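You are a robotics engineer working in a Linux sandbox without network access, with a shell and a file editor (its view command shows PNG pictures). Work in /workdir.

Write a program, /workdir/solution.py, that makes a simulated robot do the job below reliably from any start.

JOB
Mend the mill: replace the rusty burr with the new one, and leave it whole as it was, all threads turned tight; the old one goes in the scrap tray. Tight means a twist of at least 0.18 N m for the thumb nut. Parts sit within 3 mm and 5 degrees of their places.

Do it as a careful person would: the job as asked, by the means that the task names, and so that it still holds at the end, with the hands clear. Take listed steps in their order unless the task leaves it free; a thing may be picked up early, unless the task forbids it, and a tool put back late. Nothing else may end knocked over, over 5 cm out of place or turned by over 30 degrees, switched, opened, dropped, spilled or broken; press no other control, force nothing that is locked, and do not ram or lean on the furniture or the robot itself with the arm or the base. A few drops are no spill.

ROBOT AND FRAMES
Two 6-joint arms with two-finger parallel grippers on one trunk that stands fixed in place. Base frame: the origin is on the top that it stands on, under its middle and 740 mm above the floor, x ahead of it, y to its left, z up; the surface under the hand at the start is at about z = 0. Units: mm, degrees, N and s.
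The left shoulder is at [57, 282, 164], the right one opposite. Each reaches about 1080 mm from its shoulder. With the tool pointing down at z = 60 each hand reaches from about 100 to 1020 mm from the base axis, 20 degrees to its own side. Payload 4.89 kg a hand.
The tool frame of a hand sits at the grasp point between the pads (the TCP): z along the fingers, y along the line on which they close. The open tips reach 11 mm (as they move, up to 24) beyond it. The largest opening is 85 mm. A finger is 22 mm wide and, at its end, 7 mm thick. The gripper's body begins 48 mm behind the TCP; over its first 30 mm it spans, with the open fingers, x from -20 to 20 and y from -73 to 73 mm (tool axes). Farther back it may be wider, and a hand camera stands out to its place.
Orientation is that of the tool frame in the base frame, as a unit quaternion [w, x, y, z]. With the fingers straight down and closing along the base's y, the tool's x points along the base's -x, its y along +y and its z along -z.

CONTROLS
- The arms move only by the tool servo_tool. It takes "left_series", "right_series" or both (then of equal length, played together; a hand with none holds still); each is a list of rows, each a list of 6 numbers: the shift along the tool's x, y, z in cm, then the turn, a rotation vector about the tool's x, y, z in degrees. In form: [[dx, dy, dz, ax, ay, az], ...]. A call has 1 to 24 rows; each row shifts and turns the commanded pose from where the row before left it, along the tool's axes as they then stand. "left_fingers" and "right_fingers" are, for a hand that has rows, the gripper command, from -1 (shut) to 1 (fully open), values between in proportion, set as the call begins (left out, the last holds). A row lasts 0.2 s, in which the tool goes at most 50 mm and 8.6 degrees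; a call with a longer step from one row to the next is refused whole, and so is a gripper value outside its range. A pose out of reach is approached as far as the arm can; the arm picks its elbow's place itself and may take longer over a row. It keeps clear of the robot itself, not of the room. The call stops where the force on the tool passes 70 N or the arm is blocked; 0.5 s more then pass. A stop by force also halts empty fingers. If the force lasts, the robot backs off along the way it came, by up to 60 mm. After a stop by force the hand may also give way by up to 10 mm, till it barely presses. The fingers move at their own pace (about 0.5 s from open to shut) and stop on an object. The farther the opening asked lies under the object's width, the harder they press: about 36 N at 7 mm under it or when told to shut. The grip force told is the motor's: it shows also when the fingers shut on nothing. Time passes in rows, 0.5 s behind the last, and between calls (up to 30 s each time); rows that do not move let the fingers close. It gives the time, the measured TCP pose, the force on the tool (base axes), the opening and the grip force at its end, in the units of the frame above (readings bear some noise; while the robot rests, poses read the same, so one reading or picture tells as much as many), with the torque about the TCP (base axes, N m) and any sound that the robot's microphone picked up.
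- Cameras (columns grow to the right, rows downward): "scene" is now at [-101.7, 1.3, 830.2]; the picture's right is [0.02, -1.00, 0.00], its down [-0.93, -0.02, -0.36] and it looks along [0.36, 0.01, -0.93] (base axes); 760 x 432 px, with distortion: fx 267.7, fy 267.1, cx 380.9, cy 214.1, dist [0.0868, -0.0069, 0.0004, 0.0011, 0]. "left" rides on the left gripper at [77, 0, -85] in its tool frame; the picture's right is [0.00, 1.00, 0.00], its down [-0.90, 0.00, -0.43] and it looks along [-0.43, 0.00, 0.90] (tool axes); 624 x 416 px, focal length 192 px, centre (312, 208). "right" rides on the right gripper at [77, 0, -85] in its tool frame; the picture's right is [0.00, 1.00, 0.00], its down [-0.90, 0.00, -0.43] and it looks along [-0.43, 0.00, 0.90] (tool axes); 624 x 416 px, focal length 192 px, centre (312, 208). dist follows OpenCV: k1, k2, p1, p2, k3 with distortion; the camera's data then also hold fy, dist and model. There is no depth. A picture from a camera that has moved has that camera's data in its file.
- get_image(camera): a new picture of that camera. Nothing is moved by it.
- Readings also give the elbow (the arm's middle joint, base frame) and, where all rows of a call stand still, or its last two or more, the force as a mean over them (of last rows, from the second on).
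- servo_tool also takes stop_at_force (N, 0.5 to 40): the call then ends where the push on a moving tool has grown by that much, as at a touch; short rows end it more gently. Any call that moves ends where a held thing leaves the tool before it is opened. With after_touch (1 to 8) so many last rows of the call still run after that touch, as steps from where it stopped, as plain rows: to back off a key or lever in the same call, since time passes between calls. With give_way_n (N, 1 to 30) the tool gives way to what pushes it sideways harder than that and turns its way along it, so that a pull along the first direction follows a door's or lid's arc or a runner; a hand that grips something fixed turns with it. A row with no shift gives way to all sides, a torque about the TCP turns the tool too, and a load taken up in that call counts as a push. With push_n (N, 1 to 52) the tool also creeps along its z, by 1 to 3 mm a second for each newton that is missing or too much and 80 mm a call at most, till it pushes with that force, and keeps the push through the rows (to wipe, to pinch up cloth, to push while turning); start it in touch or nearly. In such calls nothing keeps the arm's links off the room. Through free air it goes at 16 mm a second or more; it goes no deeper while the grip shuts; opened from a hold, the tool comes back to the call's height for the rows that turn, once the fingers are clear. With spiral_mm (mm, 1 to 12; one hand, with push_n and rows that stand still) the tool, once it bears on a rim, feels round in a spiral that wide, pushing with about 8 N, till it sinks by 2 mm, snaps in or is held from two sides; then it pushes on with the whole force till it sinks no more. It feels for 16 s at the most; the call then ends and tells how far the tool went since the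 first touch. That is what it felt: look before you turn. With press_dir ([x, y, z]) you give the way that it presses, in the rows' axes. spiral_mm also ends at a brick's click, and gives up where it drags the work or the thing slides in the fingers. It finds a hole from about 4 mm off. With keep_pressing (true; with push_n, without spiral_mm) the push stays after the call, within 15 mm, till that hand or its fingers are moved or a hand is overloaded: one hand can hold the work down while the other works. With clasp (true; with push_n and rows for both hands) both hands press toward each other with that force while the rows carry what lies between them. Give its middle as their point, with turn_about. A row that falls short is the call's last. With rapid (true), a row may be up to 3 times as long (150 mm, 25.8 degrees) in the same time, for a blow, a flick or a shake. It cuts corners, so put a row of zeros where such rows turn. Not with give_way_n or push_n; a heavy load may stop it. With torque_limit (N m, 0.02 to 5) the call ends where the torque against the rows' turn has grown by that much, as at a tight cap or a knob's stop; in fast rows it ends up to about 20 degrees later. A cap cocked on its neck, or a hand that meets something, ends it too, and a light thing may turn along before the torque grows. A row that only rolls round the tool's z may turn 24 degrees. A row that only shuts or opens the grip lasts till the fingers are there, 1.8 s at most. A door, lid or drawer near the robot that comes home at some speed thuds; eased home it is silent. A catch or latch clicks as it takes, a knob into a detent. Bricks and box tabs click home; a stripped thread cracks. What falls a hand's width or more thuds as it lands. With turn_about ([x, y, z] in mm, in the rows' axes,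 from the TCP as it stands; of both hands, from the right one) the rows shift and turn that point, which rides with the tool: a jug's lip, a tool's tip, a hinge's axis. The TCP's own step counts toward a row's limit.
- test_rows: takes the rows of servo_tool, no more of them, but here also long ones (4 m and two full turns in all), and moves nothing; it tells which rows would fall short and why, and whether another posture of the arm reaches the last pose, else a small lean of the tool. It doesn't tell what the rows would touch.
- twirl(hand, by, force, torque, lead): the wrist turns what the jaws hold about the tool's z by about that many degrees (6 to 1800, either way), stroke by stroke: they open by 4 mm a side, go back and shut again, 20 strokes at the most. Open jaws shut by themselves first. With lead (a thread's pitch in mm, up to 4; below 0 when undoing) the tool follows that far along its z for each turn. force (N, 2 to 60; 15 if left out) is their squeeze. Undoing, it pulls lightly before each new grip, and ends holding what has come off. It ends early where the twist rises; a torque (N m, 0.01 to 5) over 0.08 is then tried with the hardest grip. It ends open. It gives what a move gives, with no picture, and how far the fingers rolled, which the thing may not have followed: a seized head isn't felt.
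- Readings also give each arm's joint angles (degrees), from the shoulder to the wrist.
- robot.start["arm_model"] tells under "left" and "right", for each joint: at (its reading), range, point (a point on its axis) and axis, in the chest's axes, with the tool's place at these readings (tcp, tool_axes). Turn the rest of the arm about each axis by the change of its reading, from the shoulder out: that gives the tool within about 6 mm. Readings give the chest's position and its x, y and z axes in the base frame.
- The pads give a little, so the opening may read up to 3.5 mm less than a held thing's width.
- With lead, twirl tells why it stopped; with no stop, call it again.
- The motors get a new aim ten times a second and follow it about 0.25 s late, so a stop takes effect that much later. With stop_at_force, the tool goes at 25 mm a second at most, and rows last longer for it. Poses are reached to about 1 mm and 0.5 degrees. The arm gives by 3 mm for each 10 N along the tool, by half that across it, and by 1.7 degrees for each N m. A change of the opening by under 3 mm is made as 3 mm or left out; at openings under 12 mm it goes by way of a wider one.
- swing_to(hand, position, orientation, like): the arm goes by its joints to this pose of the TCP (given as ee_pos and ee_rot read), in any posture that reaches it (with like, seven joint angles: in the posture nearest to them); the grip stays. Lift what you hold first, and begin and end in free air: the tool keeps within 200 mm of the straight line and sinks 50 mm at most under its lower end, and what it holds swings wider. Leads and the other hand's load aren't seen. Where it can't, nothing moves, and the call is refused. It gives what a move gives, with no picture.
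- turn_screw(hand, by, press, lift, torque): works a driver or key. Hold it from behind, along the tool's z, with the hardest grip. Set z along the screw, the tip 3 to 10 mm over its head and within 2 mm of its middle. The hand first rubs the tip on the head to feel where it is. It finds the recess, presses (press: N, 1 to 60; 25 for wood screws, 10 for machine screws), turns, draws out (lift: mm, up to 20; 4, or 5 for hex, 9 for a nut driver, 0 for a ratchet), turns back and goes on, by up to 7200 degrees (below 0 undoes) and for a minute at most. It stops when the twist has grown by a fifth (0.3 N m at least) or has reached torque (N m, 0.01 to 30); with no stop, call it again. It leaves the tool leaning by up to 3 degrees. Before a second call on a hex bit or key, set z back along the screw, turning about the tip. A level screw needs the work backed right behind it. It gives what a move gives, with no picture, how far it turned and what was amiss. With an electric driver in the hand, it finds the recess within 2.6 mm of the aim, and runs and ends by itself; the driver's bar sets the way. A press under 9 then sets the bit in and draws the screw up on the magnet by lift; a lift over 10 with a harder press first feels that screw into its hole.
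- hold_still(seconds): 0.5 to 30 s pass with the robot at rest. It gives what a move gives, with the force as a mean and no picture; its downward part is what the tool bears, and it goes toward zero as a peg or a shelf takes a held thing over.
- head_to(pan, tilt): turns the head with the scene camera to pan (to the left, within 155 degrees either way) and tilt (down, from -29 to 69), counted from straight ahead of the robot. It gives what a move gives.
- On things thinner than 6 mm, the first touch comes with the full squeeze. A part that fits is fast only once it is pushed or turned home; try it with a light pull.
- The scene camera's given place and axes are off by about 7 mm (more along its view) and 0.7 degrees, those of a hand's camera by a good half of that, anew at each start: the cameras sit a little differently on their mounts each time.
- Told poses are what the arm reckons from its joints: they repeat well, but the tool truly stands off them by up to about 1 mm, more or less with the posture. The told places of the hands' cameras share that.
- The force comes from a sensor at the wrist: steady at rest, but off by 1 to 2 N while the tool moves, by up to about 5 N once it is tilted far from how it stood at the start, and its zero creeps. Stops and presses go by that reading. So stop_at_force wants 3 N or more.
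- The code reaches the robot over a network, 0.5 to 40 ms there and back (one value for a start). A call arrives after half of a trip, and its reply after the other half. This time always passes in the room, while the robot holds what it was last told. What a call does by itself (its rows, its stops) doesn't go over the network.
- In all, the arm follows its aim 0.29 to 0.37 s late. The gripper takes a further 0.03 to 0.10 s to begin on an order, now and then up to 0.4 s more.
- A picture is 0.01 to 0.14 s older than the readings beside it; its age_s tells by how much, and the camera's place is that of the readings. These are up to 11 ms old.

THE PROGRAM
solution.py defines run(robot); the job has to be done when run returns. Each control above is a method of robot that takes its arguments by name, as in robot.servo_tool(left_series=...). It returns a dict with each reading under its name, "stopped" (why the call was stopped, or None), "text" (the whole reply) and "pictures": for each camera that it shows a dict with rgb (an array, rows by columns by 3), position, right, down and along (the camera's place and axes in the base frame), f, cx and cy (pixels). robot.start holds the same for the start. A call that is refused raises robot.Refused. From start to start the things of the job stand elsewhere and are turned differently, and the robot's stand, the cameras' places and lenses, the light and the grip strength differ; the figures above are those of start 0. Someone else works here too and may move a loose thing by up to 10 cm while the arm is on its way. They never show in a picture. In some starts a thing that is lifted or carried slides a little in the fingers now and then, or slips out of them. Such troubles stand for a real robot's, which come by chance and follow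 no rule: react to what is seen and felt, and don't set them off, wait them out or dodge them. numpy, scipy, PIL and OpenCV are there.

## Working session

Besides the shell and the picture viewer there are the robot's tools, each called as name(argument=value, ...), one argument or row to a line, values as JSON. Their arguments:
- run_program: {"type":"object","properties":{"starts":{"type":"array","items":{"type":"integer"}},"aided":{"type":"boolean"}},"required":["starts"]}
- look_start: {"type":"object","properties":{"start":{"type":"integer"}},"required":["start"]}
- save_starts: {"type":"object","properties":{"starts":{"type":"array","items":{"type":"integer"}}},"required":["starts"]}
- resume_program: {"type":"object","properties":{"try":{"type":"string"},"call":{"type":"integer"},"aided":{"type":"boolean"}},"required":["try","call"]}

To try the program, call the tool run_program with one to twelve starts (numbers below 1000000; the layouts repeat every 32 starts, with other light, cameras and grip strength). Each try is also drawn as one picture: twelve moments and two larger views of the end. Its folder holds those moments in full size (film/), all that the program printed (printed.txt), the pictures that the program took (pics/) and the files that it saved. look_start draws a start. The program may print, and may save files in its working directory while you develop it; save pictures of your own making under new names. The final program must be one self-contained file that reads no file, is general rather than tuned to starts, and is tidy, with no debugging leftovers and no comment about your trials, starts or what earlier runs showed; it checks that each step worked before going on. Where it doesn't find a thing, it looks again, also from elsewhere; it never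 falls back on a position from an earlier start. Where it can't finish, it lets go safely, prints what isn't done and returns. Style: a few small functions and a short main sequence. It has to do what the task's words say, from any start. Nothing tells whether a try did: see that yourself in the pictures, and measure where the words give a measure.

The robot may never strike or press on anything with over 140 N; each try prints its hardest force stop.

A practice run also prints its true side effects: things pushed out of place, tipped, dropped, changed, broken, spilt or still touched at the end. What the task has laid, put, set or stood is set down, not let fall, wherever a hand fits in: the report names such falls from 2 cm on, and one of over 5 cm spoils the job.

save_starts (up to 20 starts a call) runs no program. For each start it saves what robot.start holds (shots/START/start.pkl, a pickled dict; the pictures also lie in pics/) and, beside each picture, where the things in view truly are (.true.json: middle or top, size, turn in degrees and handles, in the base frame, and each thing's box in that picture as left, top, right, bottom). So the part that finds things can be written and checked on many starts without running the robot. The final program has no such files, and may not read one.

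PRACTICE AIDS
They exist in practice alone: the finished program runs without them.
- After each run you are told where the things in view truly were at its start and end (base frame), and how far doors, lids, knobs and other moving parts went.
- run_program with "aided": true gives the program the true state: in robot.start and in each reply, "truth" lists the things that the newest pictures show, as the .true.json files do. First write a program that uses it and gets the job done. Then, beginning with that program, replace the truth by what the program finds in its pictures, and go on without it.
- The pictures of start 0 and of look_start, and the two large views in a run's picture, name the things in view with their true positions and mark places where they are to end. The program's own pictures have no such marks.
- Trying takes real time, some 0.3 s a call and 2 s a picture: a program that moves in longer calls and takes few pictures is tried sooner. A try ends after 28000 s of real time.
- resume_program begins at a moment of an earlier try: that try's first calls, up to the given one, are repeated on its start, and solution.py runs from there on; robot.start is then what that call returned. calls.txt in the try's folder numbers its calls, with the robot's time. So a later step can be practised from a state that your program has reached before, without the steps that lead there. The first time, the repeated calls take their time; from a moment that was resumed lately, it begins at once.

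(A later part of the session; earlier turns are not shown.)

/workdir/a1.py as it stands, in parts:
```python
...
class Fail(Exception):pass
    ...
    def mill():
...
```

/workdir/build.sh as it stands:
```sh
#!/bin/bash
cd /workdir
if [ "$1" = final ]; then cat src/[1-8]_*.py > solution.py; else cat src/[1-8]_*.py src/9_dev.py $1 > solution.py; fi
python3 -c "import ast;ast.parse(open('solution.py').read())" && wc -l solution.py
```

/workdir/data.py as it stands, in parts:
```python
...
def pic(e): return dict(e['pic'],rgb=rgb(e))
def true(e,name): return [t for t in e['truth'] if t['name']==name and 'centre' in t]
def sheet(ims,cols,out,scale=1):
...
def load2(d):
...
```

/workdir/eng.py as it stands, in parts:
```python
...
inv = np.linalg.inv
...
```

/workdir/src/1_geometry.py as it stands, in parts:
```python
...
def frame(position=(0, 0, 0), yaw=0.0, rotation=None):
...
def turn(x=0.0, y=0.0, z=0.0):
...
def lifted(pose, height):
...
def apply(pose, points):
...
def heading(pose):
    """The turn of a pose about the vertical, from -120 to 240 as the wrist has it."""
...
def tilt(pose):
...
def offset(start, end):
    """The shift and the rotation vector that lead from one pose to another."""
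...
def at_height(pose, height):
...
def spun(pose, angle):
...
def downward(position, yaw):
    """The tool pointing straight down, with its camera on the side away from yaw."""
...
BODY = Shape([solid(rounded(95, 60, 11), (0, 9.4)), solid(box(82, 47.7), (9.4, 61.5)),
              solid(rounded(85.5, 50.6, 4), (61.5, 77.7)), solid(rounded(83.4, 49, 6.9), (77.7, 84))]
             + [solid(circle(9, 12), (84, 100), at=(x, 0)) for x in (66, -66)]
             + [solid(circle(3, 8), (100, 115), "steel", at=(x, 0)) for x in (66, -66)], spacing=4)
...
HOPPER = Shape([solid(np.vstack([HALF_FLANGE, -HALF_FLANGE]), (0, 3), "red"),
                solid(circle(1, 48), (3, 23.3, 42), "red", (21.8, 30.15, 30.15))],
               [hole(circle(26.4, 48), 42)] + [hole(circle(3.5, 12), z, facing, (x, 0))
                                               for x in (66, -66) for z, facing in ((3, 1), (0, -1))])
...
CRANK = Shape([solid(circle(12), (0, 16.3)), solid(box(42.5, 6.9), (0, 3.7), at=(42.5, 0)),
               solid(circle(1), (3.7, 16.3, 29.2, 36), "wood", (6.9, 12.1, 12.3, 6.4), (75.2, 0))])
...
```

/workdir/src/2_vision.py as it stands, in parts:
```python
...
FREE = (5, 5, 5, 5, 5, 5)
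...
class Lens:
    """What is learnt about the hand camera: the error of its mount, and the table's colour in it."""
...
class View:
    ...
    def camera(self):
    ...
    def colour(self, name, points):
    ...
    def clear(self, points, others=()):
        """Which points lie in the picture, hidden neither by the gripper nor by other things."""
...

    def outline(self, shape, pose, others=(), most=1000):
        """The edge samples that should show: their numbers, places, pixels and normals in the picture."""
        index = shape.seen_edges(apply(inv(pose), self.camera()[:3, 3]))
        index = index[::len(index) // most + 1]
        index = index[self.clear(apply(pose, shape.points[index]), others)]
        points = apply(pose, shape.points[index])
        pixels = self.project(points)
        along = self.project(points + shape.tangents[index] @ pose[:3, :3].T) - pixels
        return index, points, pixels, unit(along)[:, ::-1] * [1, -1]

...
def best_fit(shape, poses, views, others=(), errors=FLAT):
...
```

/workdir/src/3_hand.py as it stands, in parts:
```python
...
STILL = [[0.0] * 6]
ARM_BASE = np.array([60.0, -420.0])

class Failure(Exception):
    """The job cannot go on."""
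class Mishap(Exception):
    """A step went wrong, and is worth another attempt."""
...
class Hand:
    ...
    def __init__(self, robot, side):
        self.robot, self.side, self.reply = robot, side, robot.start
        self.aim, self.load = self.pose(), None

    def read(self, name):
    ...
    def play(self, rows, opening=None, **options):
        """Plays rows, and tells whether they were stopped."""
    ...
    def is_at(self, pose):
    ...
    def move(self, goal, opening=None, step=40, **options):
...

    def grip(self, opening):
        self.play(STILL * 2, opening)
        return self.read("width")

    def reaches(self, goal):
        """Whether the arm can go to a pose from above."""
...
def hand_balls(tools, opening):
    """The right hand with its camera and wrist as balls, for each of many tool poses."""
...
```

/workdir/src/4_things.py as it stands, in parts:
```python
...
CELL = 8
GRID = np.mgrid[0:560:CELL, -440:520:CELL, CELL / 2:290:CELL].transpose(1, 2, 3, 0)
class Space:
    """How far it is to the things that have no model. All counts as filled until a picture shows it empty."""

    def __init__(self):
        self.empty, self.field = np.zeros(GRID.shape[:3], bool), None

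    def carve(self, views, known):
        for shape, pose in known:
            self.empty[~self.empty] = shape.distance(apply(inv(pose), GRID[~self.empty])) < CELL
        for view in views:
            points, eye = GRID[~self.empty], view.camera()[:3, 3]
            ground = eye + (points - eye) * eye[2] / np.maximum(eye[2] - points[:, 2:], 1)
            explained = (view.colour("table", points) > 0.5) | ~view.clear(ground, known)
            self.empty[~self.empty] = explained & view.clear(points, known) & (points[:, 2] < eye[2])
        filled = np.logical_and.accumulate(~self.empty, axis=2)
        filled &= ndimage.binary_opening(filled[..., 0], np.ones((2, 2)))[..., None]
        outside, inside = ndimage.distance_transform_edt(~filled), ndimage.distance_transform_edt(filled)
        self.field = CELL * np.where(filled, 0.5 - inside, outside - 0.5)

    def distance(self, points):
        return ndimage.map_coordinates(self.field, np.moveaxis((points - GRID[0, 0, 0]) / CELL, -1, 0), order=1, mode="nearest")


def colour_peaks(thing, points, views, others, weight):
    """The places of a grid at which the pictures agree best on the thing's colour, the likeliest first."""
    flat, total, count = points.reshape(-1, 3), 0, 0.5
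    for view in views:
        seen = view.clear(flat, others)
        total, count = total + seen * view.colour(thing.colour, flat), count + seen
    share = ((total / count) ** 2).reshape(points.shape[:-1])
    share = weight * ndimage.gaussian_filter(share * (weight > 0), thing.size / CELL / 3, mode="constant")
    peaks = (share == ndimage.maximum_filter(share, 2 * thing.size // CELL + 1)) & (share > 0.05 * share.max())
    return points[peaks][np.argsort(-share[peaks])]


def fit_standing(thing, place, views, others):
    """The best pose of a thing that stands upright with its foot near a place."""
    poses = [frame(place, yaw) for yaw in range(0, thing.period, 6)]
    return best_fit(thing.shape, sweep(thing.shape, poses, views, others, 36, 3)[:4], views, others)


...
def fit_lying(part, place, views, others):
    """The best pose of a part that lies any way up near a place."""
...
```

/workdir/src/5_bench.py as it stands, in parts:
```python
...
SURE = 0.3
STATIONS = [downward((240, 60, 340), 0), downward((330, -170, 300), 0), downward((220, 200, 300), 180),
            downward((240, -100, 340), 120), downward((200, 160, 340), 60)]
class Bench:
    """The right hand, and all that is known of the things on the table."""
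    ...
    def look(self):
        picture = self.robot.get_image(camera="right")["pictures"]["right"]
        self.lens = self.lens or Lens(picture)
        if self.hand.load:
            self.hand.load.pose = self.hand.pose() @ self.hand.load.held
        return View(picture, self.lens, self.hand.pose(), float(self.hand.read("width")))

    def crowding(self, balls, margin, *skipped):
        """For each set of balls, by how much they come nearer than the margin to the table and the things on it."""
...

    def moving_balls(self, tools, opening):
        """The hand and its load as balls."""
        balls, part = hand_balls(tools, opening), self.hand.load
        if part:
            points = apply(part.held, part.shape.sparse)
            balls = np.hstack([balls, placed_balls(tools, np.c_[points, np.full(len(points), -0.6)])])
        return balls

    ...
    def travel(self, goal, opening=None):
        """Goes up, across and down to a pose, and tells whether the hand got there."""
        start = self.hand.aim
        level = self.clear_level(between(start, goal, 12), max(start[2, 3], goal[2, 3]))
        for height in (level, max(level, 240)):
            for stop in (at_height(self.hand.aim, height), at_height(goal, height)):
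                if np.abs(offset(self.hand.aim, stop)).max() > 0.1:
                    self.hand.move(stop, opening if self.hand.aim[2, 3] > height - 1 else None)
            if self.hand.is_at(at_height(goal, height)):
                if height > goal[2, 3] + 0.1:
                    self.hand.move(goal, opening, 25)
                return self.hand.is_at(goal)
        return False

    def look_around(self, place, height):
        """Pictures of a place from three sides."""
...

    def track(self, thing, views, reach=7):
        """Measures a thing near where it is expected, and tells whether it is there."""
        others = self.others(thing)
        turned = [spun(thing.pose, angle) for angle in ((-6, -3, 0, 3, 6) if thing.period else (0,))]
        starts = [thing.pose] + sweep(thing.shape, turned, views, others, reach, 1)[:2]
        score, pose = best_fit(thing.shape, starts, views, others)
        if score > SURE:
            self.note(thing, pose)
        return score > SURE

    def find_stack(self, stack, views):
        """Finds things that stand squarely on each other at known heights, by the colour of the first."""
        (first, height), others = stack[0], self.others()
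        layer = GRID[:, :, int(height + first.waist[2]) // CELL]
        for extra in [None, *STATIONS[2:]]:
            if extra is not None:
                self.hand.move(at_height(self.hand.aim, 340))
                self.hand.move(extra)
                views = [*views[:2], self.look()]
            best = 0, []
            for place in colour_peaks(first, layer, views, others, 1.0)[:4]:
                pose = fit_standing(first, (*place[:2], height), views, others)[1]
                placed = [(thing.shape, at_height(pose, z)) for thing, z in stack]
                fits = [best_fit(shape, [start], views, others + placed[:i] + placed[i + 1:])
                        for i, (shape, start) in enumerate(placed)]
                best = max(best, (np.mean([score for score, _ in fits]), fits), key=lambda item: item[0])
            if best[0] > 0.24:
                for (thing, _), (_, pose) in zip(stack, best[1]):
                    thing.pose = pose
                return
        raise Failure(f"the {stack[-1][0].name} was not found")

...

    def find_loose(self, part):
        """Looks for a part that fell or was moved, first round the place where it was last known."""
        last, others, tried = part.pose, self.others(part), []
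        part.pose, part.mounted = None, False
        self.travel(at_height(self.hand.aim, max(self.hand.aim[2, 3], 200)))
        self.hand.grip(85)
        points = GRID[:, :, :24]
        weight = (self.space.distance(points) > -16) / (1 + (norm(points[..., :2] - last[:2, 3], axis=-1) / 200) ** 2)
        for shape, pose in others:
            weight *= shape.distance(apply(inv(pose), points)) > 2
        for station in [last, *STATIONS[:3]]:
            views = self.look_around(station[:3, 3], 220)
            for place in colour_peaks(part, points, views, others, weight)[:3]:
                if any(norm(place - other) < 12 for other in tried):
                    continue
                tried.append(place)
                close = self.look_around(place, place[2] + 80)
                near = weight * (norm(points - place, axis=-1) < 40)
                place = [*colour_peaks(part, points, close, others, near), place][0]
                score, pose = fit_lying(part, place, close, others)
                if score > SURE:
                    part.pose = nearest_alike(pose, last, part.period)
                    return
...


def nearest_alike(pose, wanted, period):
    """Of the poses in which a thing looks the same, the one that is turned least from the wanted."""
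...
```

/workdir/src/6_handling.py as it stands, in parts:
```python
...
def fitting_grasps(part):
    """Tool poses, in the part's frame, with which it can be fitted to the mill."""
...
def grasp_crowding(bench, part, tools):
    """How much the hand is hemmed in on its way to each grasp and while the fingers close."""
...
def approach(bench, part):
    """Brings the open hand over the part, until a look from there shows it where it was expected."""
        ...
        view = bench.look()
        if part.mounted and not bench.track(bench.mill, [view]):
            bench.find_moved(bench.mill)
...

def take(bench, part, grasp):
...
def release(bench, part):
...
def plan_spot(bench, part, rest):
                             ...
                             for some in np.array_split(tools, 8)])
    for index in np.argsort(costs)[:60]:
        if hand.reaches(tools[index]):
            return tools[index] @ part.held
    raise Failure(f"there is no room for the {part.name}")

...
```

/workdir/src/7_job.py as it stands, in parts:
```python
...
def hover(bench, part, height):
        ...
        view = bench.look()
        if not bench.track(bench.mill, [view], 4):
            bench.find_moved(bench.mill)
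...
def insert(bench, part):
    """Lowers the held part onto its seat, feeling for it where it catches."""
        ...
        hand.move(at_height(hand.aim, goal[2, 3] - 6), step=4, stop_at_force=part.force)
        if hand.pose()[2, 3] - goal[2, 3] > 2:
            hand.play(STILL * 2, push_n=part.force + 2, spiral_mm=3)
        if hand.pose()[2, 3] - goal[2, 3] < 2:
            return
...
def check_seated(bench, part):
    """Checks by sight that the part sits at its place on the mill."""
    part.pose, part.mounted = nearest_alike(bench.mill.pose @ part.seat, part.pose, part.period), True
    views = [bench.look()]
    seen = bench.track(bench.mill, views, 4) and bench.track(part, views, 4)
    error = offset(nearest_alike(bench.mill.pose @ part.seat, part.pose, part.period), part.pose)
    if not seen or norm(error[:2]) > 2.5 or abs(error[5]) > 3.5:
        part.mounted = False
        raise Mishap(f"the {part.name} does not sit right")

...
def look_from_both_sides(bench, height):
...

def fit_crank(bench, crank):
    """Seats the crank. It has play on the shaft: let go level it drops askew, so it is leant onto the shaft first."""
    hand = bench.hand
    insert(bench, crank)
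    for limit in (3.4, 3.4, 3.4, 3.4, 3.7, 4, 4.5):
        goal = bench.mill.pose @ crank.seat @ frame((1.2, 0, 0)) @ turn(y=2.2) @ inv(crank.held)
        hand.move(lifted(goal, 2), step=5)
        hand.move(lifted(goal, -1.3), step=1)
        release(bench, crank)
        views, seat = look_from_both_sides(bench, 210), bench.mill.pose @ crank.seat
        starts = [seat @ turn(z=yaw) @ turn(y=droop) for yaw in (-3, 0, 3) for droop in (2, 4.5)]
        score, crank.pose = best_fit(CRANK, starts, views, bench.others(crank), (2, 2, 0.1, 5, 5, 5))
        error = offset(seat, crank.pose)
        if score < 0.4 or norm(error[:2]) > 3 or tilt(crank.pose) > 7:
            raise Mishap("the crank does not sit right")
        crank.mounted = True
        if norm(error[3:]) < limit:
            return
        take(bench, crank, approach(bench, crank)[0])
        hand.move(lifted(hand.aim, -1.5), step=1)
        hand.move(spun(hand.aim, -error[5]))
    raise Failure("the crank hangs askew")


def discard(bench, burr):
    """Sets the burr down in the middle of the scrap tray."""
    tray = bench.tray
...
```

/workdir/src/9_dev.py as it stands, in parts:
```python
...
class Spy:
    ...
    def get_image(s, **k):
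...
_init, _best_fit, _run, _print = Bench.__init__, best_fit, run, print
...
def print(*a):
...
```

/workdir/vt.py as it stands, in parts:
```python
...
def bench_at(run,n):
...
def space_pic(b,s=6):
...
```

```bash
cd /workdir && cp -r src src_023 && python3 - <<'E'
def sub(f,a,b):
    s=open('src/'+f).read(); assert s.count(a)==1,(f,a,s.count(a)); open('src/'+f,'w').write(s.replace(a,b))
sub('2_vision.py','''    def outline(self''','''    def ground(self, points):
        """Where the lines of sight through points meet the table."""
        eye = self.camera()[:3, 3]
        return eye + (points - eye) * eye[2] / np.maximum(eye[2] - points[:, 2:], 1)

    def outline(self''')
sub('3_hand.py','''    def grip(self, opening):''','''    def arrive(self, goal, opening=None, step=40):
        """Moves through free air, makes good what that misses by, and tells whether the hand is there."""
        for _ in range(2):
            if np.abs(offset(self.aim, goal)).max() > 0.1 and self.move(goal, opening, step):
                break
        return self.is_at(goal)

    def grip(self, opening):''')
sub('4_things.py','''    """How far it is to the things that have no model. All counts as filled until a picture shows it empty."""''',
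'''    """How far it is to the things that have no model.

    All counts as filled until a picture shows it empty, but tall things, like standing cards, lean away from the robot.
    """''')
sub('4_things.py','''            points, eye = GRID[~self.empty], view.camera()[:3, 3]
            ground = eye + (points - eye) * eye[2] / np.maximum(eye[2] - points[:, 2:], 1)
            explained = (view.colour("table", points) > 0.5) | ~view.clear(ground, known)
            self.empty[~self.empty] = explained & view.clear(points, known) & (points[:, 2] < eye[2])
        filled = np.logical_and.accumulate(~self.empty, axis=2)
        filled &= ndimage.binary_opening(filled[..., 0], np.ones((2, 2)))[..., None]
''','''            points = GRID[~self.empty]
            explained = (view.colour("table", points) > 0.5) | ~view.clear(view.ground(points), known)
            self.empty[~self.empty] = explained & view.clear(points, known) & (points[:, 2] < view.camera()[2, 3])
        filled = np.logical_and.accumulate(~self.empty, axis=2)
        footprint = ndimage.binary_opening(filled[..., 0], np.ones((2, 2)))
        depth = CELL * ndimage.maximum_filter1d(footprint.cumsum(0), 9, axis=1)
        filled &= GRID[..., 2] < (footprint * (15 + 2.9 * depth))[..., None]
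''')
sub('4_things.py','''def colour_peaks(thing, points, views, others, weight):
    """The places of a grid at which the pictures agree best on the thing's colour, the likeliest first."""
    flat, total, count = points.reshape(-1, 3), 0, 0.5
    for view in views:
        seen = view.clear(flat, others)
        total, count = total + seen * view.colour(thing.colour, flat), count + seen
''','''def colour_peaks(thing, points, views, others, weight=1.0, space=None):
    """The places of a grid at which the pictures agree best on the thing's colour, the likeliest first.

    Given the space, a colour counts for less where something else lies behind that may have it.
    """
    flat, total, count = points.reshape(-1, 3), 0, 0.5
    for view in views:
        seen, ground = view.clear(flat, others), view.ground(flat)
        trust = np.where(view.clear(ground, others) & (space.distance(ground) > 0), 1, 0.35) if space else 1
        total, count = total + seen * trust * view.colour(thing.colour, flat), count + seen
''')
sub('4_things.py','(share > 0.05 * share.max())','(share > 0.02 * share.max())')
sub('5_bench.py','''        self.lens = self.lens or Lens(picture)
''','''        self.lens, self.hand.aim = self.lens or Lens(picture), self.hand.pose()
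''')
sub('5_bench.py','''            for stop in (at_height(self.hand.aim, height), at_height(goal, height)):
                if np.abs(offset(self.hand.aim, stop)).max() > 0.1:
                    self.hand.move(stop, opening if self.hand.aim[2, 3] > height - 1 else None)
            if self.hand.is_at(at_height(goal, height)):
                if height > goal[2, 3] + 0.1:
                    self.hand.move(goal, opening, 25)
                return self.hand.is_at(goal)
''','''            self.hand.arrive(at_height(self.hand.aim, height))
            if self.hand.arrive(at_height(goal, height), opening):
                return self.hand.arrive(goal, opening, 25)
''')
sub('5_bench.py','colour_peaks(first, layer, views, others, 1.0)','colour_peaks(first, layer, views, others)')
sub('5_bench.py','''    def track(self, thing, views, reach=7):
        """Measures a thing near where it is expected, and tells whether it is there."""
        others = self.others(thing)
        turned = [spun(thing.pose, angle) for angle in ((-6, -3, 0, 3, 6) if thing.period else (0,))]''',
'''    def track(self, thing, views, reach=10):
        """Measures a thing near where it is expected, and tells whether it is there."""
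        others = self.others(thing)
        turned = [spun(thing.pose, angle) for angle in (range(-9, 10, 3) if thing.period else [0])]''')
sub('5_bench.py','''        weight = (self.space.distance(points) > -16) / (1 + (norm(points[..., :2] - last[:2, 3], axis=-1) / 200) ** 2)
''','''        away = norm(points[..., :2] - apply(last, part.waist)[:2], axis=-1)
        weight = (self.space.distance(points) > -16) * (0.1 + 1 / (1 + (away / 70) ** 2))
''')
sub('5_bench.py','colour_peaks(part, points, views, others, weight)[:3]','colour_peaks(part, points, views, others, weight, self.space)[:3]')
sub('5_bench.py','colour_peaks(part, points, close, others, near)','colour_peaks(part, points, close, others, near, self.space)')
sub('5_bench.py','''                if score > SURE:
                    part.pose = nearest_alike(pose, last, part.period)''','''                if score > SURE and self.is_vacant(apply(pose, part.waist)):
                    part.pose = nearest_alike(pose, last, part.period)''')
sub('5_bench.py','''    def moving_balls(self''','''    def is_vacant(self, point):
        return all(shape.distance(apply(inv(pose), point[None])) > 0 for shape, pose in self.others(self.shaft))

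    def moving_balls(self''')
sub('6_handling.py','''    for index in np.argsort(costs)[:60]:
        if hand.reaches(tools[index]):
            return tools[index] @ part.held
''','''    tools, costs = tools[np.argsort(costs)[:300]], np.sort(costs)[:300]
    again = np.array([downward((*(tool @ part.held)[:2, 3], part.grip_height), heading(tool)) for tool in tools])
    costs += 10 * bench.crowding(hand_balls(again, part.opening), 6, part)
    for tool in tools[np.argsort(costs)[:60]]:
        if hand.reaches(tool):
            return tool @ part.held
''')
sub('7_job.py','bench.track(bench.mill, [view], 4)','bench.track(bench.mill, [view])')
sub('7_job.py','''        if hand.pose()[2, 3] - goal[2, 3] > 2:
            hand.play(STILL * 2, push_n=part.force + 2, spiral_mm=3)
''','''        for feeling in ({}, {"spiral_mm": 3}):
            if hand.pose()[2, 3] - goal[2, 3] > 2:
                hand.play(STILL * 2, push_n=part.force + 2, **feeling)
''')
sub('7_job.py','''    part.pose, part.mounted = nearest_alike(bench.mill.pose @ part.seat, part.pose, part.period), True
    views = [bench.look()]
    seen = bench.track(bench.mill, views, 4) and bench.track(part, views, 4)
    error = offset(nearest_alike(bench.mill.pose @ part.seat, part.pose, part.period), part.pose)
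    if not seen or norm(error[:2]) > 2.5 or abs(error[5]) > 3.5:
''','''    part.pose, part.mounted = nearest_alike(bench.mill.pose @ part.seat, part.pose, part.period), True
    views = [bench.look()]
    if not bench.track(bench.mill, views):
        views = look_from_both_sides(bench, 210)
    seat = part.pose
    if not bench.track(part, views, 4) or norm(offset(seat, part.pose)[:2]) > 3 or abs(offset(seat, part.pose)[5]) > 7:
''')
E
cat > t4.py <<'E'
from vt import *
for run,n,pi,want in (('runs/023_start5',84,None,(379,-148,13)),('runs/023_start10',38,4,(124,-155,23)),('runs/023_start11',336,9,(171,30,89))):
    b,L,P=bench_at(run,n);PP=[p for p in P if p['n']<=n and 'find_loose' in p['who']][-3:];V=[view(p,b.lens) for p in PP]
    part=[t for t in b.things if t.pose is None][0];others=b.others(part);last=PP[0]['p']
    points=GRID[:,:,:24];away=norm(points[...,:2]-last[:2],axis=-1)
    weight=(b.space.distance(points)>-16)*(0.1+1/(1+(away/70)**2))
    for shape,pose in others: weight*=shape.distance(apply(inv(pose),points))>2
    t=time.time();print(part.name,want,colour_peaks(part,points,V,others,weight,b.space)[:5].tolist(),time.time()-t)
b,L,P=bench_at('runs/023_start9',275)
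nut=b.nuts[1] if b.nuts[1].pose[2,3]<50 else b.nuts[0]
print(np.round(grasp_crowding(b,nut,nut.pose@fitting_grasps(nut))))
sheet([space_pic(bench_at(f'runs/023_start{s}',30)[0],4) for s in (9,5,10,3,11,2)],3,'pics/t1.png')
E
python3 t4.py
```

```text
thumb nut (379, -148, 13) [[376.0, -144.0, 12.0], [32.0, 48.0, 156.0], [40.0, 88.0, 132.0], [16.0, 128.0, 108.0], [56.0, 16.0, 180.0]] 3.6006104946136475
crank (124, -155, 23) [[120.0, -152.0, 28.0], [8.0, -96.0, 180.0], [152.0, -128.0, 132.0], [104.0, -104.0, 124.0], [184.0, -144.0, 44.0]] 3.567941188812256
new burr (171, 30, 89) [[416.0, -128.0, 36.0], [264.0, -16.0, 164.0], [288.0, -16.0, 28.0], [192.0, 24.0, 108.0], [8.0, -96.0, 172.0]] 3.608008861541748
[ 0.  0.  0. 69.  0.  0.  0.  0.  0.  0.  0.  0.]
```

View /workdir/pics/t1.png

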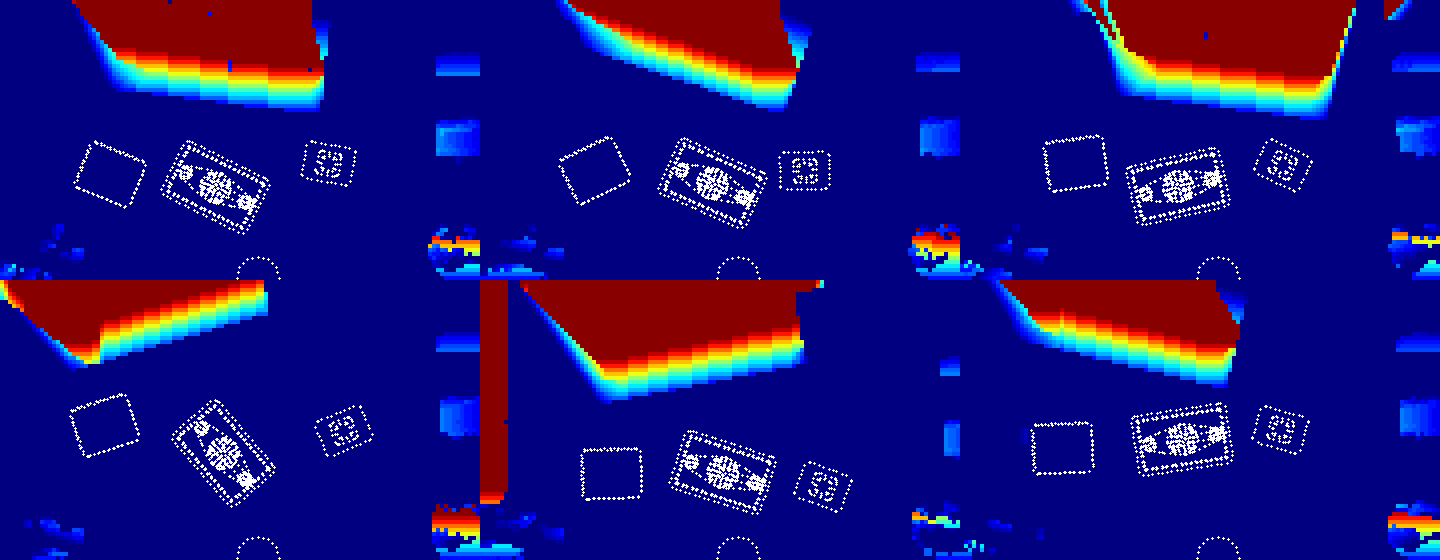

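```bash
cd /workdir && python3 - <<'E'
s=open('src/5_bench.py').read()
a=s.index('    def find_loose(self, part):');b=s.index('def nearest_alike')
s=s[:a]+'''    def likelihood(self, part, place):
        """For each cell of the grid, how likely a part that was lost at a place has come to rest there."""
        gap = np.min([GRID[..., 2]] + [shape.distance(apply(inv(pose), GRID)) for shape, pose in self.others(part)[1:]], axis=0)
        possible = (gap > 2) & (gap < 50) & (self.space.distance(GRID) > -16)
        return possible * (0.1 + 1 / (1 + (norm(GRID[..., :2] - place[:2], axis=-1) / 70) ** 2))

    def find_loose(self, part):
        """Looks for a part that fell or was moved, first round the place where it was last known."""
        last, others, tried = part.pose, self.others(part), []
        part.pose, part.mounted = None, False
        self.travel(at_height(self.hand.aim, max(self.hand.aim[2, 3], 200)))
        self.hand.grip(85)
        weight = self.likelihood(part, apply(last, part.waist))
        for station in [last, *STATIONS[:3]]:
            views = self.look_around(station[:3, 3], 220)
            places = list(colour_peaks(part, GRID, views, others, weight, self.space)[:3])
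            if best_fit(part.shape, [last], views, others, FREE)[0] > SURE:
                places.insert(0, apply(last, part.waist))
            for place in places:
                if any(norm(place - other) < 12 for other in tried):
                    continue
                tried.append(place)
                close = self.look_around(place, place[2] + 80)
                near = weight * (norm(GRID - place, axis=-1) < 30)
                place = [*colour_peaks(part, GRID, close, others, near, self.space), place][0]
                score, pose = fit_lying(part, place, close, others)
                if score > SURE and self.is_vacant(apply(pose, part.waist)):
                    part.pose = nearest_alike(pose, last, part.period)
                    return
        raise Failure(f"the {part.name} was not found")


'''+s[b:]
open('src/5_bench.py','w').write(s)
s=open('src/4_things.py').read()
a=s.index('def colour_peaks');b=s.index('def fit_standing')
s=s[:a]+'''def colour_peaks(thing, views, others, weight, space=None):
    """The places of the grid at which the pictures agree best on the thing's colour, the likeliest first.

    Given the space, a colour counts for less where something else lies behind that may have it.
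    """
    points, total, count = GRID[weight > 0], 0, 0.5
    for view in views:
        seen, ground = view.clear(points, others), view.ground(points)
        trust = np.where(view.clear(ground, others) & (space.distance(ground) > 0), 1, 0.35) if space else 1
        total, count = total + seen * trust * view.colour(thing.colour, points), count + seen
    share = np.zeros(weight.shape)
    share[weight > 0] = (total / count) ** 2
    share = weight * ndimage.gaussian_filter(share, thing.size / CELL / 3, mode="constant")
    peaks = (share == ndimage.maximum_filter(share, 2 * thing.size // CELL + 1)) & (share > 0.02 * share.max())
    return list(GRID[peaks][np.argsort(-share[peaks])])


'''+s[b:]
open('src/4_things.py','w').write(s)
def sub(f,a,b):
    s=open('src/'+f).read(); assert s.count(a)==1,(f,a,s.count(a)); open('src/'+f,'w').write(s.replace(a,b))
sub('5_bench.py','list(colour_peaks(part, GRID, views, others, weight, self.space)[:3])','colour_peaks(part, views, others, weight, self.space)[:3]')
sub('5_bench.py','colour_peaks(part, GRID, close,','colour_peaks(part, close,')
sub('5_bench.py','layer = GRID[:, :, int(height + first.waist[2]) // CELL]','layer = GRID[..., 2] // CELL == (height + first.waist[2]) // CELL')
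sub('5_bench.py','colour_peaks(first, layer, views, others)','colour_peaks(first, views, others, layer)')
E
cat > t4.py <<'E'
from vt import *
for run,n,pi,want in (('runs/023_start5',84,None,(379,-148,13)),('runs/023_start10',38,4,(124,-155,23)),('runs/023_start11',336,9,(171,30,89))):
    b,L,P=bench_at(run,n);PP=[p for p in P if p['n']<=n and 'find_loose' in p['who']][-3:];V=[view(p,b.lens) for p in PP]
    part=[t for t in b.things if t.pose is None][0];others=b.others(part);last=PP[0]['p']
    t=time.time();weight=b.likelihood(part,last);t1=time.time()-t
    print(part.name,want,np.array(colour_peaks(part,V,others,weight,b.space))[:5].tolist(),t1,time.time()-t)
E
python3 t4.py
cat > x1.py <<'E'
def _exp(robot):
    bench=Bench(robot);h=bench.hand
    yaw=heading(h.aim);seat=downward((*h.aim[:2,3],173),yaw)
    def about(dx,pitch):return seat@frame((dx,0,0))@frame((0,0,22))@turn(y=-pitch)@frame((0,0,-22))
    def report():
        r=robot.r.get_image(camera='right')
        return [(t['tilt'],int(t['foot_top_z'][0])) for t in r['truth'] if t['name']=='mill crank'][0]
    def force(): return seat[:3,:3].T@h.read('mean force')
    tl=None
    for mode in ((3,1,3),(3,0.5,1.5),(3,0,1.5),(3,2,2),(42,1,3),(42,0.5,1.5)):
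        line='open %s lat %s down %s:'%mode
        for pitch in (1.5,2,2.5,3,2,2.5):
            if tl:
                h.aim=h.pose();g=about(.3,tl[0]-.3);h.move(lifted(g,5),42,step=10);h.aim=h.pose();h.move(g,step=2);h.grip(0)
            g=about(0,pitch)
            h.move(lifted(g,3),step=5);h.play(STILL*3);
            h.move(lifted(g,-.6),step=1);h.play(STILL*3)
            if not tl: zero=np.array([0,0,0.])
            for k in range(4):
                e=force()-zero+np.array([mode[1],0,mode[2]])
                if np.abs(e).max()<.5:break
                h.play([[*(e*[.012,.012,.025]),0,0,0]]+STILL*3)
            f=force()-zero
            if mode[0]==3:h.grip(27)
            h.grip(42);h.play(STILL*3);zero=force();h.move(lifted(seat,30),step=15)
            tl=report();line+=' p%s F(%.1f %.1f %.1f)%s'%(pitch,*f,tl)
        _print(line)
_run=_exp
E
./build.sh x1.py; python3 show.py runs/023_start0 684 690 move | cut -c1-150
```

```text
thumb nut (379, -148, 13) [[376.0, -144.0, 12.0], [200.0, 24.0, 156.0], [248.0, 56.0, 164.0], [224.0, -120.0, 60.0]] 0.5535843372344971 2.0316386222839355
crank (124, -155, 23) [[120.0, -152.0, 28.0], [184.0, -144.0, 44.0], [208.0, -88.0, 36.0], [320.0, -384.0, 20.0], [384.0, -224.0, 28.0]] 0.5785243511199951 2.136068105697632
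new burr (171, 30, 89) [[416.0, -128.0, 28.0], [288.0, -16.0, 28.0], [192.0, 24.0, 108.0], [72.0, -408.0, 28.0], [216.0, 40.0, 196.0]] 0.6259579658508301 2.261953592300415
1338 solution.py
366 684.2 insert [188.2  34.4 193.9] y94 l1 F [-0.8 -0.3 -0.1] M-0.02 w23.2
367 686.6 insert [188.2  33.8 171.9] y94 l1 F [-0.9 -1.3  1.4] M-0.02 w23.2 stopped in row 9 : the force on the tool changed by as much as was asked
368 687.6 fit_crank [188.   31.3 173.6] y94 l3 F [-0.8  2.1 -0.4] M-0.01 w23.2
369 689.2 fit_crank [188.1  31.8 171.9] y94 l3 F [-1.7  0.2  3.2] M-0.03 w23.2
```

resume_program(
  try="023_start0",
  call=367,
  aided=true,
)

```text
start 0: the program ran to its end; ended at 1374 s after 549 calls; force stops 0; side effects: none; picture: runs/024_start0/film.png
truly, at the start (base frame, mm): mill body middle [190.0, 32.0, 58.0], turned -86.0 degrees; new burr middle [260.0, -162.0, 31.0], turned -71.0 degrees; cone shaft middle [190.0, 31.0, 113.0], turned -86.0 degrees; red hopper middle [190.0, 32.0, 121.0], turned -86.0 degrees; mill crank middle [192.0, -7.0, 164.0], turned -86.0 degrees; thumb nut middle [185.0, 97.0, 114.0], turned -86.0 degrees; thumb nut middle [194.0, -34.0, 114.0], turned -86.0 degrees; rusty burr middle [190.0, 32.0, 89.0], turned -86.0 degrees; scrap tray top [214.0, 309.0, 4.0], turned -82.0 degrees; leaflet middle [431.0, 154.0, 133.0], turned -89.0 degrees; scrap tray middle [214.0, 309.0, 14.0], turned -82.0 degrees
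truly, at the end (base frame, mm): mill body middle [188.0, 32.0, 58.0], turned -86.0 degrees; new burr middle [188.0, 32.0, 89.0], turned -86.0 degrees; cone shaft middle [188.0, 31.0, 113.0], turned -87.0 degrees; red hopper middle [188.0, 31.0, 121.0], turned -86.0 degrees; mill crank middle [191.0, -8.0, 163.0], turned -87.0 degrees; thumb nut middle [183.0, 97.0, 114.0], turned 142.0 degrees; thumb nut middle [193.0, -34.0, 114.0], turned -118.0 degrees; rusty burr middle [213.0, 310.0, 15.0], turned 7.0 degrees; scrap tray top [214.0, 309.0, 4.0], turned -82.0 degrees; maple block middle [259.0, -162.0, 10.0], turned -71.0 degrees; leaflet middle [431.0, 154.0, 133.0], turned -89.0 degrees; scrap tray middle [214.0, 309.0, 14.0], turned -82.0 degrees
open 3 lat 1 down 3: p1.5 F(-0.2 1.1 -3.0)(5, 141) p2 F(0.5 0.6 -2.4)(5, 141) p2.5 F(-1.2 0.9 -2.2)(5, 141) p3 F(0.1 0.3 -2.5)(3, 143) p2 F(-0.3 0.1 -2.5)(2, 144) p2.5 F(-0.0 -0.3 -3.2)(3, 143)
open 3 lat 0.5 down 1.5: p1.5 F(-0.7 0.1 -2.6)(3, 143) p2 F(-0.5 -0.5 -1.0)(5, 141) p2.5 F(0.5 0.5 -2.2)(5, 141) p3 F(0.2 0.3 -1.3)(5, 141) p2 F(0.6 0.6 -2.7)(3, 144) p2.5 F(0.1 0.1 -2.0)(2, 144)
open 3 lat 0 down 1.5: p1.5 F(0.7 0.5 -3.0)(3, 143) p2 F(-0.3 0.2 0.3)(3, 143) p2.5 F(-0.2 0.5 -0.3)(3, 143) p3 F(-0.1 -0.3 -0.5)(3, 143) p2 F(-0.6 -0.4 -1.8)(2, 144) p2.5 F(0.1 0.6 -2.8)(3, 142)
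open 3 lat 2 down 2: p1.5 F(-0.0 0.3 -2.3)(2, 144) p2 F(-3.3 0.4 -0.2)(2, 144) p2.5 F(0.0 0.6 -2.8)(5, 141) p3 F(-1.7 0.4 -2.8)(5, 141) p2 F(-0.5 0.5 -2.4)(5, 141) p2.5 F(0.1 -0.4 -0.2)(4, 141)
open 42 lat 1 down 3: p1.5 F(-0.1 0.8 -3.4)(2, 144) p2 F(-0.6 0.2 -2.6)(2, 144) p2.5 F(0.1 0.8 -4.8)(3, 143) p3 F(-1.3 0.4 -3.2)(3, 144) p2 F(-1.0 0.5 -3.1)(2, 144) p2.5 F(-0.3 -0.1 -2.8)(3, 143)
open 42 lat 0.5 down 1.5: p1.5 F(-0.1 0.1 0.0)(5, 141) p2 F(0.3 0.2 -0.6)(5, 141) p2.5 F(0.0 0.6 -0.2)(5, 141) p3 F(-0.1 0.2 -1.9)(5, 141) p2 F(0.2 0.0 -0.6)(4, 142) p2.5 F(-0.2 0.4 -1.1)(5, 141)
```

```bash
cd /workdir && cat > t5.py <<'E'
from vt import *
for s in (0,1,2,3,4,6,7,8,11):
    L,P=load2(f'runs/023_start{s}');lens=Lens(pic(P[0]));lens.correction=P[-1]['corr']
    rows=[]
    for i,e in enumerate(L):
        if e['tag']=='fit' and 'fit_crank' in e['who'] and 'track' not in e['who']:
            pcs=[x for x in L[:i] if x['tag']=='pic'][-2:];V=[view(p,lens) for p in pcs]
            t=true(pcs[-1],'mill crank')[0]
            others=[(BODY,pcs[-1]['things'][0][1]),(HOPPER,pcs[-1]['things'][5][1])]
            out=[]
            for err,z in (((2,2,.1,5,5,5),147.4),((2,2,3,.1,5,5),147.4),((2,2,.1,.1,5,5),147.9)):
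                st=[at_height(frame(e['pose'][:3,3],heading(e['pose'])),z)@turn(y=d) for d in (2,3.5,5)]
                sc,p=best_fit(CRANK,st,V,others,err);out.append('%.1f z%.1f k%.1f s%.2f'%(tilt(p),p[2,3],apply(p,np.array([75.2,0,23]))[2],sc))
            print(s,t['tilt'],t['foot_top_z'],*out,sep=' | ')
    # at the start
    pcs=P[2:6];V=[view(p,lens) for p in pcs];p0=P[7]['things'][4][1]
    for err in ((2,2,.1,.1,5,5),):
        sc,p=best_fit(CRANK,[at_height(p0,147.9)],V,[],err);print(s,'start',true(pcs[0],'mill crank')[0]['foot_top_z'],'%.1f k%.1f'%(tilt(p),apply(p,np.array([75.2,0,23]))[2]))
E
python3 t5.py
```

```text
0 | 5 | [141.0, 185.0] | 3.8 z147.4 k165.4 s0.68 | 5.0 z148.8 k165.2 s0.73 | 5.1 z148.0 k164.6 s0.65
0 | 3 | [143.0, 184.0] | 2.7 z147.4 k166.9 s0.72 | 3.5 z148.3 k166.7 s0.73 | 3.4 z148.0 k166.4 s0.72
0 start [143.0, 184.0] 3.0 k166.9
1 | 5 | [141.0, 186.0] | 4.2 z147.4 k164.9 s0.66 | 5.0 z148.6 k164.9 s0.73 | 5.0 z148.0 k164.5 s0.67
1 | 5 | [140.0, 185.0] | 4.2 z147.4 k164.9 s0.67 | 5.0 z148.5 k164.8 s0.72 | 5.1 z148.0 k164.4 s0.69
1 | 5 | [140.0, 185.0] | 4.5 z147.4 k164.5 s0.71 | 5.0 z148.0 k164.4 s0.73 | 5.0 z147.9 k164.3 s0.72
1 | 3 | [143.0, 184.0] | 2.4 z147.4 k167.3 s0.73 | 2.1 z147.2 k167.5 s0.71 | 3.5 z148.0 k166.5 s0.66
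1 start [143.0, 184.0] 3.0 k166.9
2 | 2 | [144.0, 184.0] | 1.7 z147.4 k168.2 s0.59 | 2.1 z148.0 k168.3 s0.60 | 2.0 z147.9 k168.2 s0.60
2 start [143.0, 184.0] 3.0 k167.1
3 | 4 | [141.0, 185.0] | 3.4 z147.4 k165.9 s0.63 | 3.6 z147.9 k166.1 s0.63 | 3.6 z147.9 k166.1 s0.63
3 | 4 | [141.0, 185.0] | 3.5 z147.4 k165.7 s0.63 | 3.6 z147.7 k166.0 s0.63 | 3.7 z147.9 k166.0 s0.63
3 | 4 | [141.0, 185.0] | 3.3 z147.4 k166.1 s0.64 | 3.4 z147.6 k166.1 s0.64 | 3.5 z147.9 k166.2 s0.64
3 start [143.0, 184.0] 2.8 k167.2
4 | 2 | [144.0, 184.0] | 1.5 z147.4 k168.4 s0.71 | 2.1 z148.1 k168.3 s0.73 | 2.0 z147.9 k168.3 s0.73
4 start [143.0, 184.0] 3.1 k166.8
6 | 5 | [141.0, 185.0] | 3.0 z147.4 k166.4 s0.44 | 5.0 z149.7 k166.1 s0.50 | 3.5 z147.9 k166.3 s0.45
6 | 4 | [142.0, 185.0] | 2.7 z147.4 k166.8 s0.48 | 3.5 z148.3 k166.7 s0.50 | 3.5 z147.9 k166.4 s0.48
6 | 5 | [141.0, 185.0] | 2.9 z147.4 k166.5 s0.47 | 5.0 z149.6 k166.0 s0.51 | 3.5 z147.9 k166.3 s0.48
6 | 5 | [141.0, 185.0] | 2.9 z147.4 k166.5 s0.44 | 5.0 z149.7 k166.1 s0.49 | 3.5 z147.9 k166.3 s0.46
6 start [143.0, 184.0] 3.0 k167.0
7 | 4 | [141.0, 185.0] | 3.6 z147.4 k165.7 s0.67 | 3.5 z147.5 k165.9 s0.68 | 3.6 z147.9 k166.1 s0.67
7 | 3 | [143.0, 184.0] | 2.5 z147.4 k167.1 s0.68 | 3.5 z148.4 k166.8 s0.67 | 3.4 z148.0 k166.6 s0.66
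7 start [143.0, 184.0] 3.1 k166.9
8 | 5 | [140.0, 185.0] | 3.8 z147.4 k165.4 s0.53 | 5.0 z148.8 k165.1 s0.54 | 5.0 z147.9 k164.4 s0.48
8 | 5 | [140.0, 185.0] | 3.7 z147.4 k165.5 s0.53 | 5.0 z148.9 k165.3 s0.56 | 3.6 z147.8 k166.1 s0.50
8 | 5 | [140.0, 185.0] | 3.7 z147.4 k165.6 s0.52 | 5.0 z148.9 k165.2 s0.54 | 3.6 z147.9 k166.2 s0.48
8 | 5 | [140.0, 185.0] | 3.6 z147.4 k165.6 s0.51 | 5.0 z149.0 k165.3 s0.55 | 3.6 z147.9 k166.1 s0.50
8 | 5 | [140.0, 185.0] | 3.6 z147.4 k165.8 s0.51 | 5.0 z149.1 k165.4 s0.54 | 3.6 z147.9 k166.2 s0.49
8 start [143.0, 184.0] 3.0 k166.9
11 | 5 | [141.0, 185.0] | 3.7 z147.4 k165.6 s0.49 | 5.0 z149.0 k165.3 s0.50 | 4.1 z147.9 k165.7 s0.48
11 | 5 | [141.0, 185.0] | 3.8 z147.4 k165.4 s0.47 | 5.3 z149.0 k165.1 s0.52 | 3.9 z147.9 k165.9 s0.47
11 | 5 | [141.0, 185.0] | 3.6 z147.4 k165.6 s0.49 | 5.1 z149.1 k165.3 s0.54 | 3.9 z147.9 k165.8 s0.50
11 | 5 | [141.0, 185.0] | 3.7 z147.4 k165.5 s0.49 | 5.0 z148.9 k165.3 s0.52 | 4.0 z147.9 k165.8 s0.49
11 | 5 | [141.0, 185.0] | 3.8 z147.4 k165.4 s0.49 | 5.1 z149.0 k165.2 s0.52 | 3.8 z147.9 k165.9 s0.48
11 | 5 | [141.0, 185.0] | 3.9 z147.4 k165.2 s0.50 | 5.1 z148.8 k165.1 s0.53 | 4.8 z147.9 k164.8 s0.51
11 start [143.0, 184.0] 3.0 k167.0
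```

```bash
cd /workdir && cat > t5.py <<'E'
from vt import *
for s in (0,1,2,3,4,6,7,8,11):
    L,P=load2(f'runs/023_start{s}');lens=Lens(pic(P[0]));lens.correction=P[-1]['corr']
    rows=[]
    for i,e in enumerate(L):
        if e['tag']=='fit' and 'fit_crank' in e['who'] and 'track' not in e['who']:
            pcs=[x for x in L[:i] if x['tag']=='pic'][-2:];V=[view(p,lens) for p in pcs]
            t=true(pcs[-1],'mill crank')[0];mill=pcs[-1]['things'][0][1]
            others=[(BODY,mill),(HOPPER,pcs[-1]['things'][5][1])]
            out=[];seat=mill@frame((0,0,147.4))
            for err,ds,zs in (((2,2,2,5,5,5),(2,4.5),(0,1.5)),((2,2,2,.3,.3,5),(2,3,4,5),(.8,)),((2,2,2,1,1,5),(2,3.5,5),(0,1.5))):
                st=[lifted(seat,z)@turn(y=d) for d in ds for z in zs]
                sc,p=best_fit(CRANK,st,V,others,err);out.append('%.1f z%.1f y%.1f s%.2f'%(tilt(p),p[2,3],offset(seat,p)[5],sc))
            print(s,t['tilt'],t['foot_top_z'][0],t['yaw']-true(pcs[-1],'mill body')[0]['yaw'],*out,sep=' | ')
E
python3 t5.py
```

```text
0 | 5 | 141.0 | 0.0 | 4.7 z148.6 y-0.4 s0.73 | 4.9 z148.7 y-0.4 s0.73 | 4.8 z148.6 y-0.4 s0.73
0 | 3 | 143.0 | 1.0 | 3.2 z148.0 y0.3 s0.74 | 3.1 z148.0 y0.3 s0.74 | 3.4 z148.2 y0.3 s0.74
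1 | 5 | 141.0 | 0.0 | 5.1 z148.6 y0.0 s0.73 | 5.0 z148.6 y0.0 s0.72 | 5.1 z148.6 y0.0 s0.73
1 | 5 | 140.0 | 1.0 | 4.9 z148.4 y0.1 s0.72 | 5.0 z148.5 y0.1 s0.71 | 4.9 z148.4 y0.1 s0.72
1 | 5 | 140.0 | 1.0 | 4.9 z148.0 y0.2 s0.73 | 5.0 z148.1 y0.2 s0.72 | 4.9 z148.0 y0.2 s0.73
1 | 3 | 143.0 | 0.0 | 2.7 z147.8 y-0.0 s0.73 | 2.8 z148.0 y-0.0 s0.73 | 2.6 z147.8 y-0.0 s0.73
2 | 2 | 144.0 | 0.0 | 2.4 z148.3 y0.7 s0.60 | 2.0 z148.0 y0.7 s0.60 | 2.1 z148.1 y0.6 s0.60
3 | 4 | 141.0 | 2.0 | 3.8 z148.4 y0.9 s0.63 | 3.9 z148.5 y0.8 s0.63 | 3.6 z147.8 y0.9 s0.63
3 | 4 | 141.0 | 0.0 | 3.5 z147.6 y0.0 s0.63 | 3.9 z148.4 y-0.0 s0.63 | 3.5 z147.6 y0.0 s0.63
3 | 4 | 141.0 | 1.0 | 3.3 z147.5 y0.6 s0.64 | 3.1 z147.2 y0.8 s0.64 | 3.3 z147.5 y0.6 s0.64
4 | 2 | 144.0 | 0.0 | 2.1 z148.1 y-0.0 s0.73 | 2.1 z148.1 y0.0 s0.73 | 2.1 z148.1 y-0.0 s0.73
6 | 5 | 141.0 | 1.0 | 4.6 z149.6 y1.2 s0.49 | 4.9 z149.6 y1.1 s0.48 | 4.3 z149.2 y1.1 s0.49
6 | 4 | 142.0 | 1.0 | 4.1 z149.1 y1.2 s0.51 | 4.0 z149.0 y1.3 s0.51 | 3.9 z149.1 y1.3 s0.51
6 | 5 | 141.0 | 0.0 | 4.4 z149.2 y0.8 s0.52 | 4.9 z149.5 y0.8 s0.52 | 4.6 z149.4 y0.9 s0.52
6 | 5 | 141.0 | 0.0 | 4.5 z149.4 y0.4 s0.50 | 4.9 z149.8 y0.5 s0.50 | 4.7 z149.6 y0.5 s0.50
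7 | 4 | 141.0 | 1.0 | 4.2 z148.2 y0.8 s0.70 | 4.0 z148.0 y0.8 s0.69 | 4.4 z148.3 y0.8 s0.70
7 | 3 | 143.0 | 0.0 | 2.9 z147.8 y0.1 s0.68 | 3.0 z147.9 y0.0 s0.68 | 2.9 z147.9 y0.0 s0.68
8 | 5 | 140.0 | 0.0 | 4.6 z148.4 y0.7 s0.54 | 4.9 z148.8 y0.8 s0.54 | 4.9 z148.7 y0.8 s0.54
8 | 5 | 140.0 | 0.0 | 4.5 z148.4 y1.0 s0.55 | 4.9 z148.9 y1.2 s0.56 | 4.9 z148.8 y1.1 s0.56
8 | 5 | 140.0 | 0.0 | 4.9 z148.9 y1.2 s0.54 | 5.0 z148.9 y1.2 s0.54 | 4.9 z149.0 y1.2 s0.54
8 | 5 | 140.0 | 1.0 | 4.8 z149.0 y1.3 s0.54 | 4.9 z149.0 y1.4 s0.54 | 4.9 z149.0 y1.3 s0.54
8 | 5 | 140.0 | 1.0 | 4.8 z149.0 y1.3 s0.53 | 4.9 z149.1 y1.4 s0.54 | 4.9 z149.0 y1.3 s0.54
11 | 5 | 141.0 | 0.0 | 4.9 z148.8 y-0.2 s0.50 | 5.0 z148.9 y-0.2 s0.50 | 5.1 z149.0 y-0.2 s0.50
11 | 5 | 141.0 | 1.0 | 4.9 z148.9 y0.9 s0.51 | 4.9 z148.9 y0.8 s0.51 | 4.8 z148.7 y0.7 s0.51
11 | 5 | 141.0 | 1.0 | 4.9 z149.1 y0.8 s0.54 | 5.0 z149.1 y0.8 s0.54 | 5.0 z149.1 y0.8 s0.54
11 | 5 | 141.0 | 1.0 | 4.7 z148.7 y0.4 s0.52 | 5.0 z148.9 y0.4 s0.52 | 4.9 z148.9 y0.4 s0.52
11 | 5 | 141.0 | 1.0 | 4.9 z148.9 y0.8 s0.52 | 5.0 z148.9 y0.8 s0.52 | 4.9 z148.9 y0.8 s0.52
11 | 5 | 141.0 | 1.0 | 4.8 z148.6 y0.5 s0.53 | 5.0 z148.8 y0.5 s0.53 | 4.9 z148.7 y0.5 s0.54
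```

```bash
cd /workdir && python3 - <<'E'
def sub(f,a,b):
    s=open('src/'+f).read(); assert s.count(a)==1,(f,a,s.count(a)); open('src/'+f,'w').write(s.replace(a,b))
sub('3_hand.py','''        self.aim, self.load = self.pose(), None
''','''        self.aim, self.load, self.free_force = self.pose(), None, self.read("force")
''')
sub('3_hand.py','''                break
        return self.is_at(goal)
''','''                break
        self.free_force = self.read("force")
        return self.is_at(goal)

    def bear(self, push):
        """Shifts the tool a little, until it pushes on what it holds with a force given in its own axes."""
        self.play(STILL * 3)
        for _ in range(4):
            missing = push + (self.read("mean force") - self.free_force) @ self.aim[:3, :3]
            if np.abs(missing).max() < 0.6:
                break
            self.play([[*(missing * GIVE), 0, 0, 0]] + STILL * 3)
''')
sub('3_hand.py','''ARM_BASE =''','''GIVE = np.array([0.012, 0.012, 0.025])  # cm for each N
ARM_BASE =''')
s=open('src/7_job.py').read()
a=s.index('def fit_crank');b=s.index('def discard')
s=s[:a]+'''def fit_crank(bench, crank):
    """Seats the crank. It has play on the shaft: let go level it drops askew, so it is leant onto the shaft first."""
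    hand = bench.hand
    insert(bench, crank)
    for limit in np.linspace(3.7, 4.8, 10):
        leant = at_height(crank.pose, 148) @ turn(y=2)
        leant[:3, :3] = (bench.mill.pose @ crank.seat @ turn(y=2))[:3, :3]
        leant[:2, 3] = (hand.aim @ crank.held)[:2, 3]
        hand.move(lifted(leant, 2) @ inv(crank.held), step=5)
        hand.move(lifted(leant, -1.3) @ inv(crank.held), step=1)
        hand.bear(np.array([0.7, 0, 3.2]))
        release(bench, crank)
        views, seat = look_from_both_sides(bench, 210), bench.mill.pose @ crank.seat
        starts = [lifted(seat, z) @ turn(z=yaw) @ turn(y=droop) for z in (0, 1.5) for yaw in (-3, 0, 3) for droop in (2, 4.5)]
        score, crank.pose = best_fit(CRANK, starts, views, bench.others(crank), (2, 2, 2, 5, 5, 5))
        error = offset(seat, crank.pose)
        if score < SURE or norm(error[:3]) > 4 or tilt(crank.pose) > 7:
            raise Mishap("the crank does not sit right")
        crank.mounted = True
        if norm(error[3:]) < limit:
            return
        take(bench, crank, approach(bench, crank)[0])
    raise Failure("the crank hangs askew")


'''+s[b:]
s=s.replace('''        leant = at_height(crank.pose, 148) @ turn(y=2)
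        leant[:3, :3] = (bench.mill.pose @ crank.seat @ turn(y=2))[:3, :3]
        leant[:2, 3] = (hand.aim @ crank.held)[:2, 3]
''','''        leant = frame((*(hand.aim @ crank.held)[:2, 3], 148), heading(bench.mill.pose @ crank.seat)) @ turn(y=2)
''')
open('src/7_job.py','w').write(s)
E
./build.sh
```

```text
1320 solution.py
```

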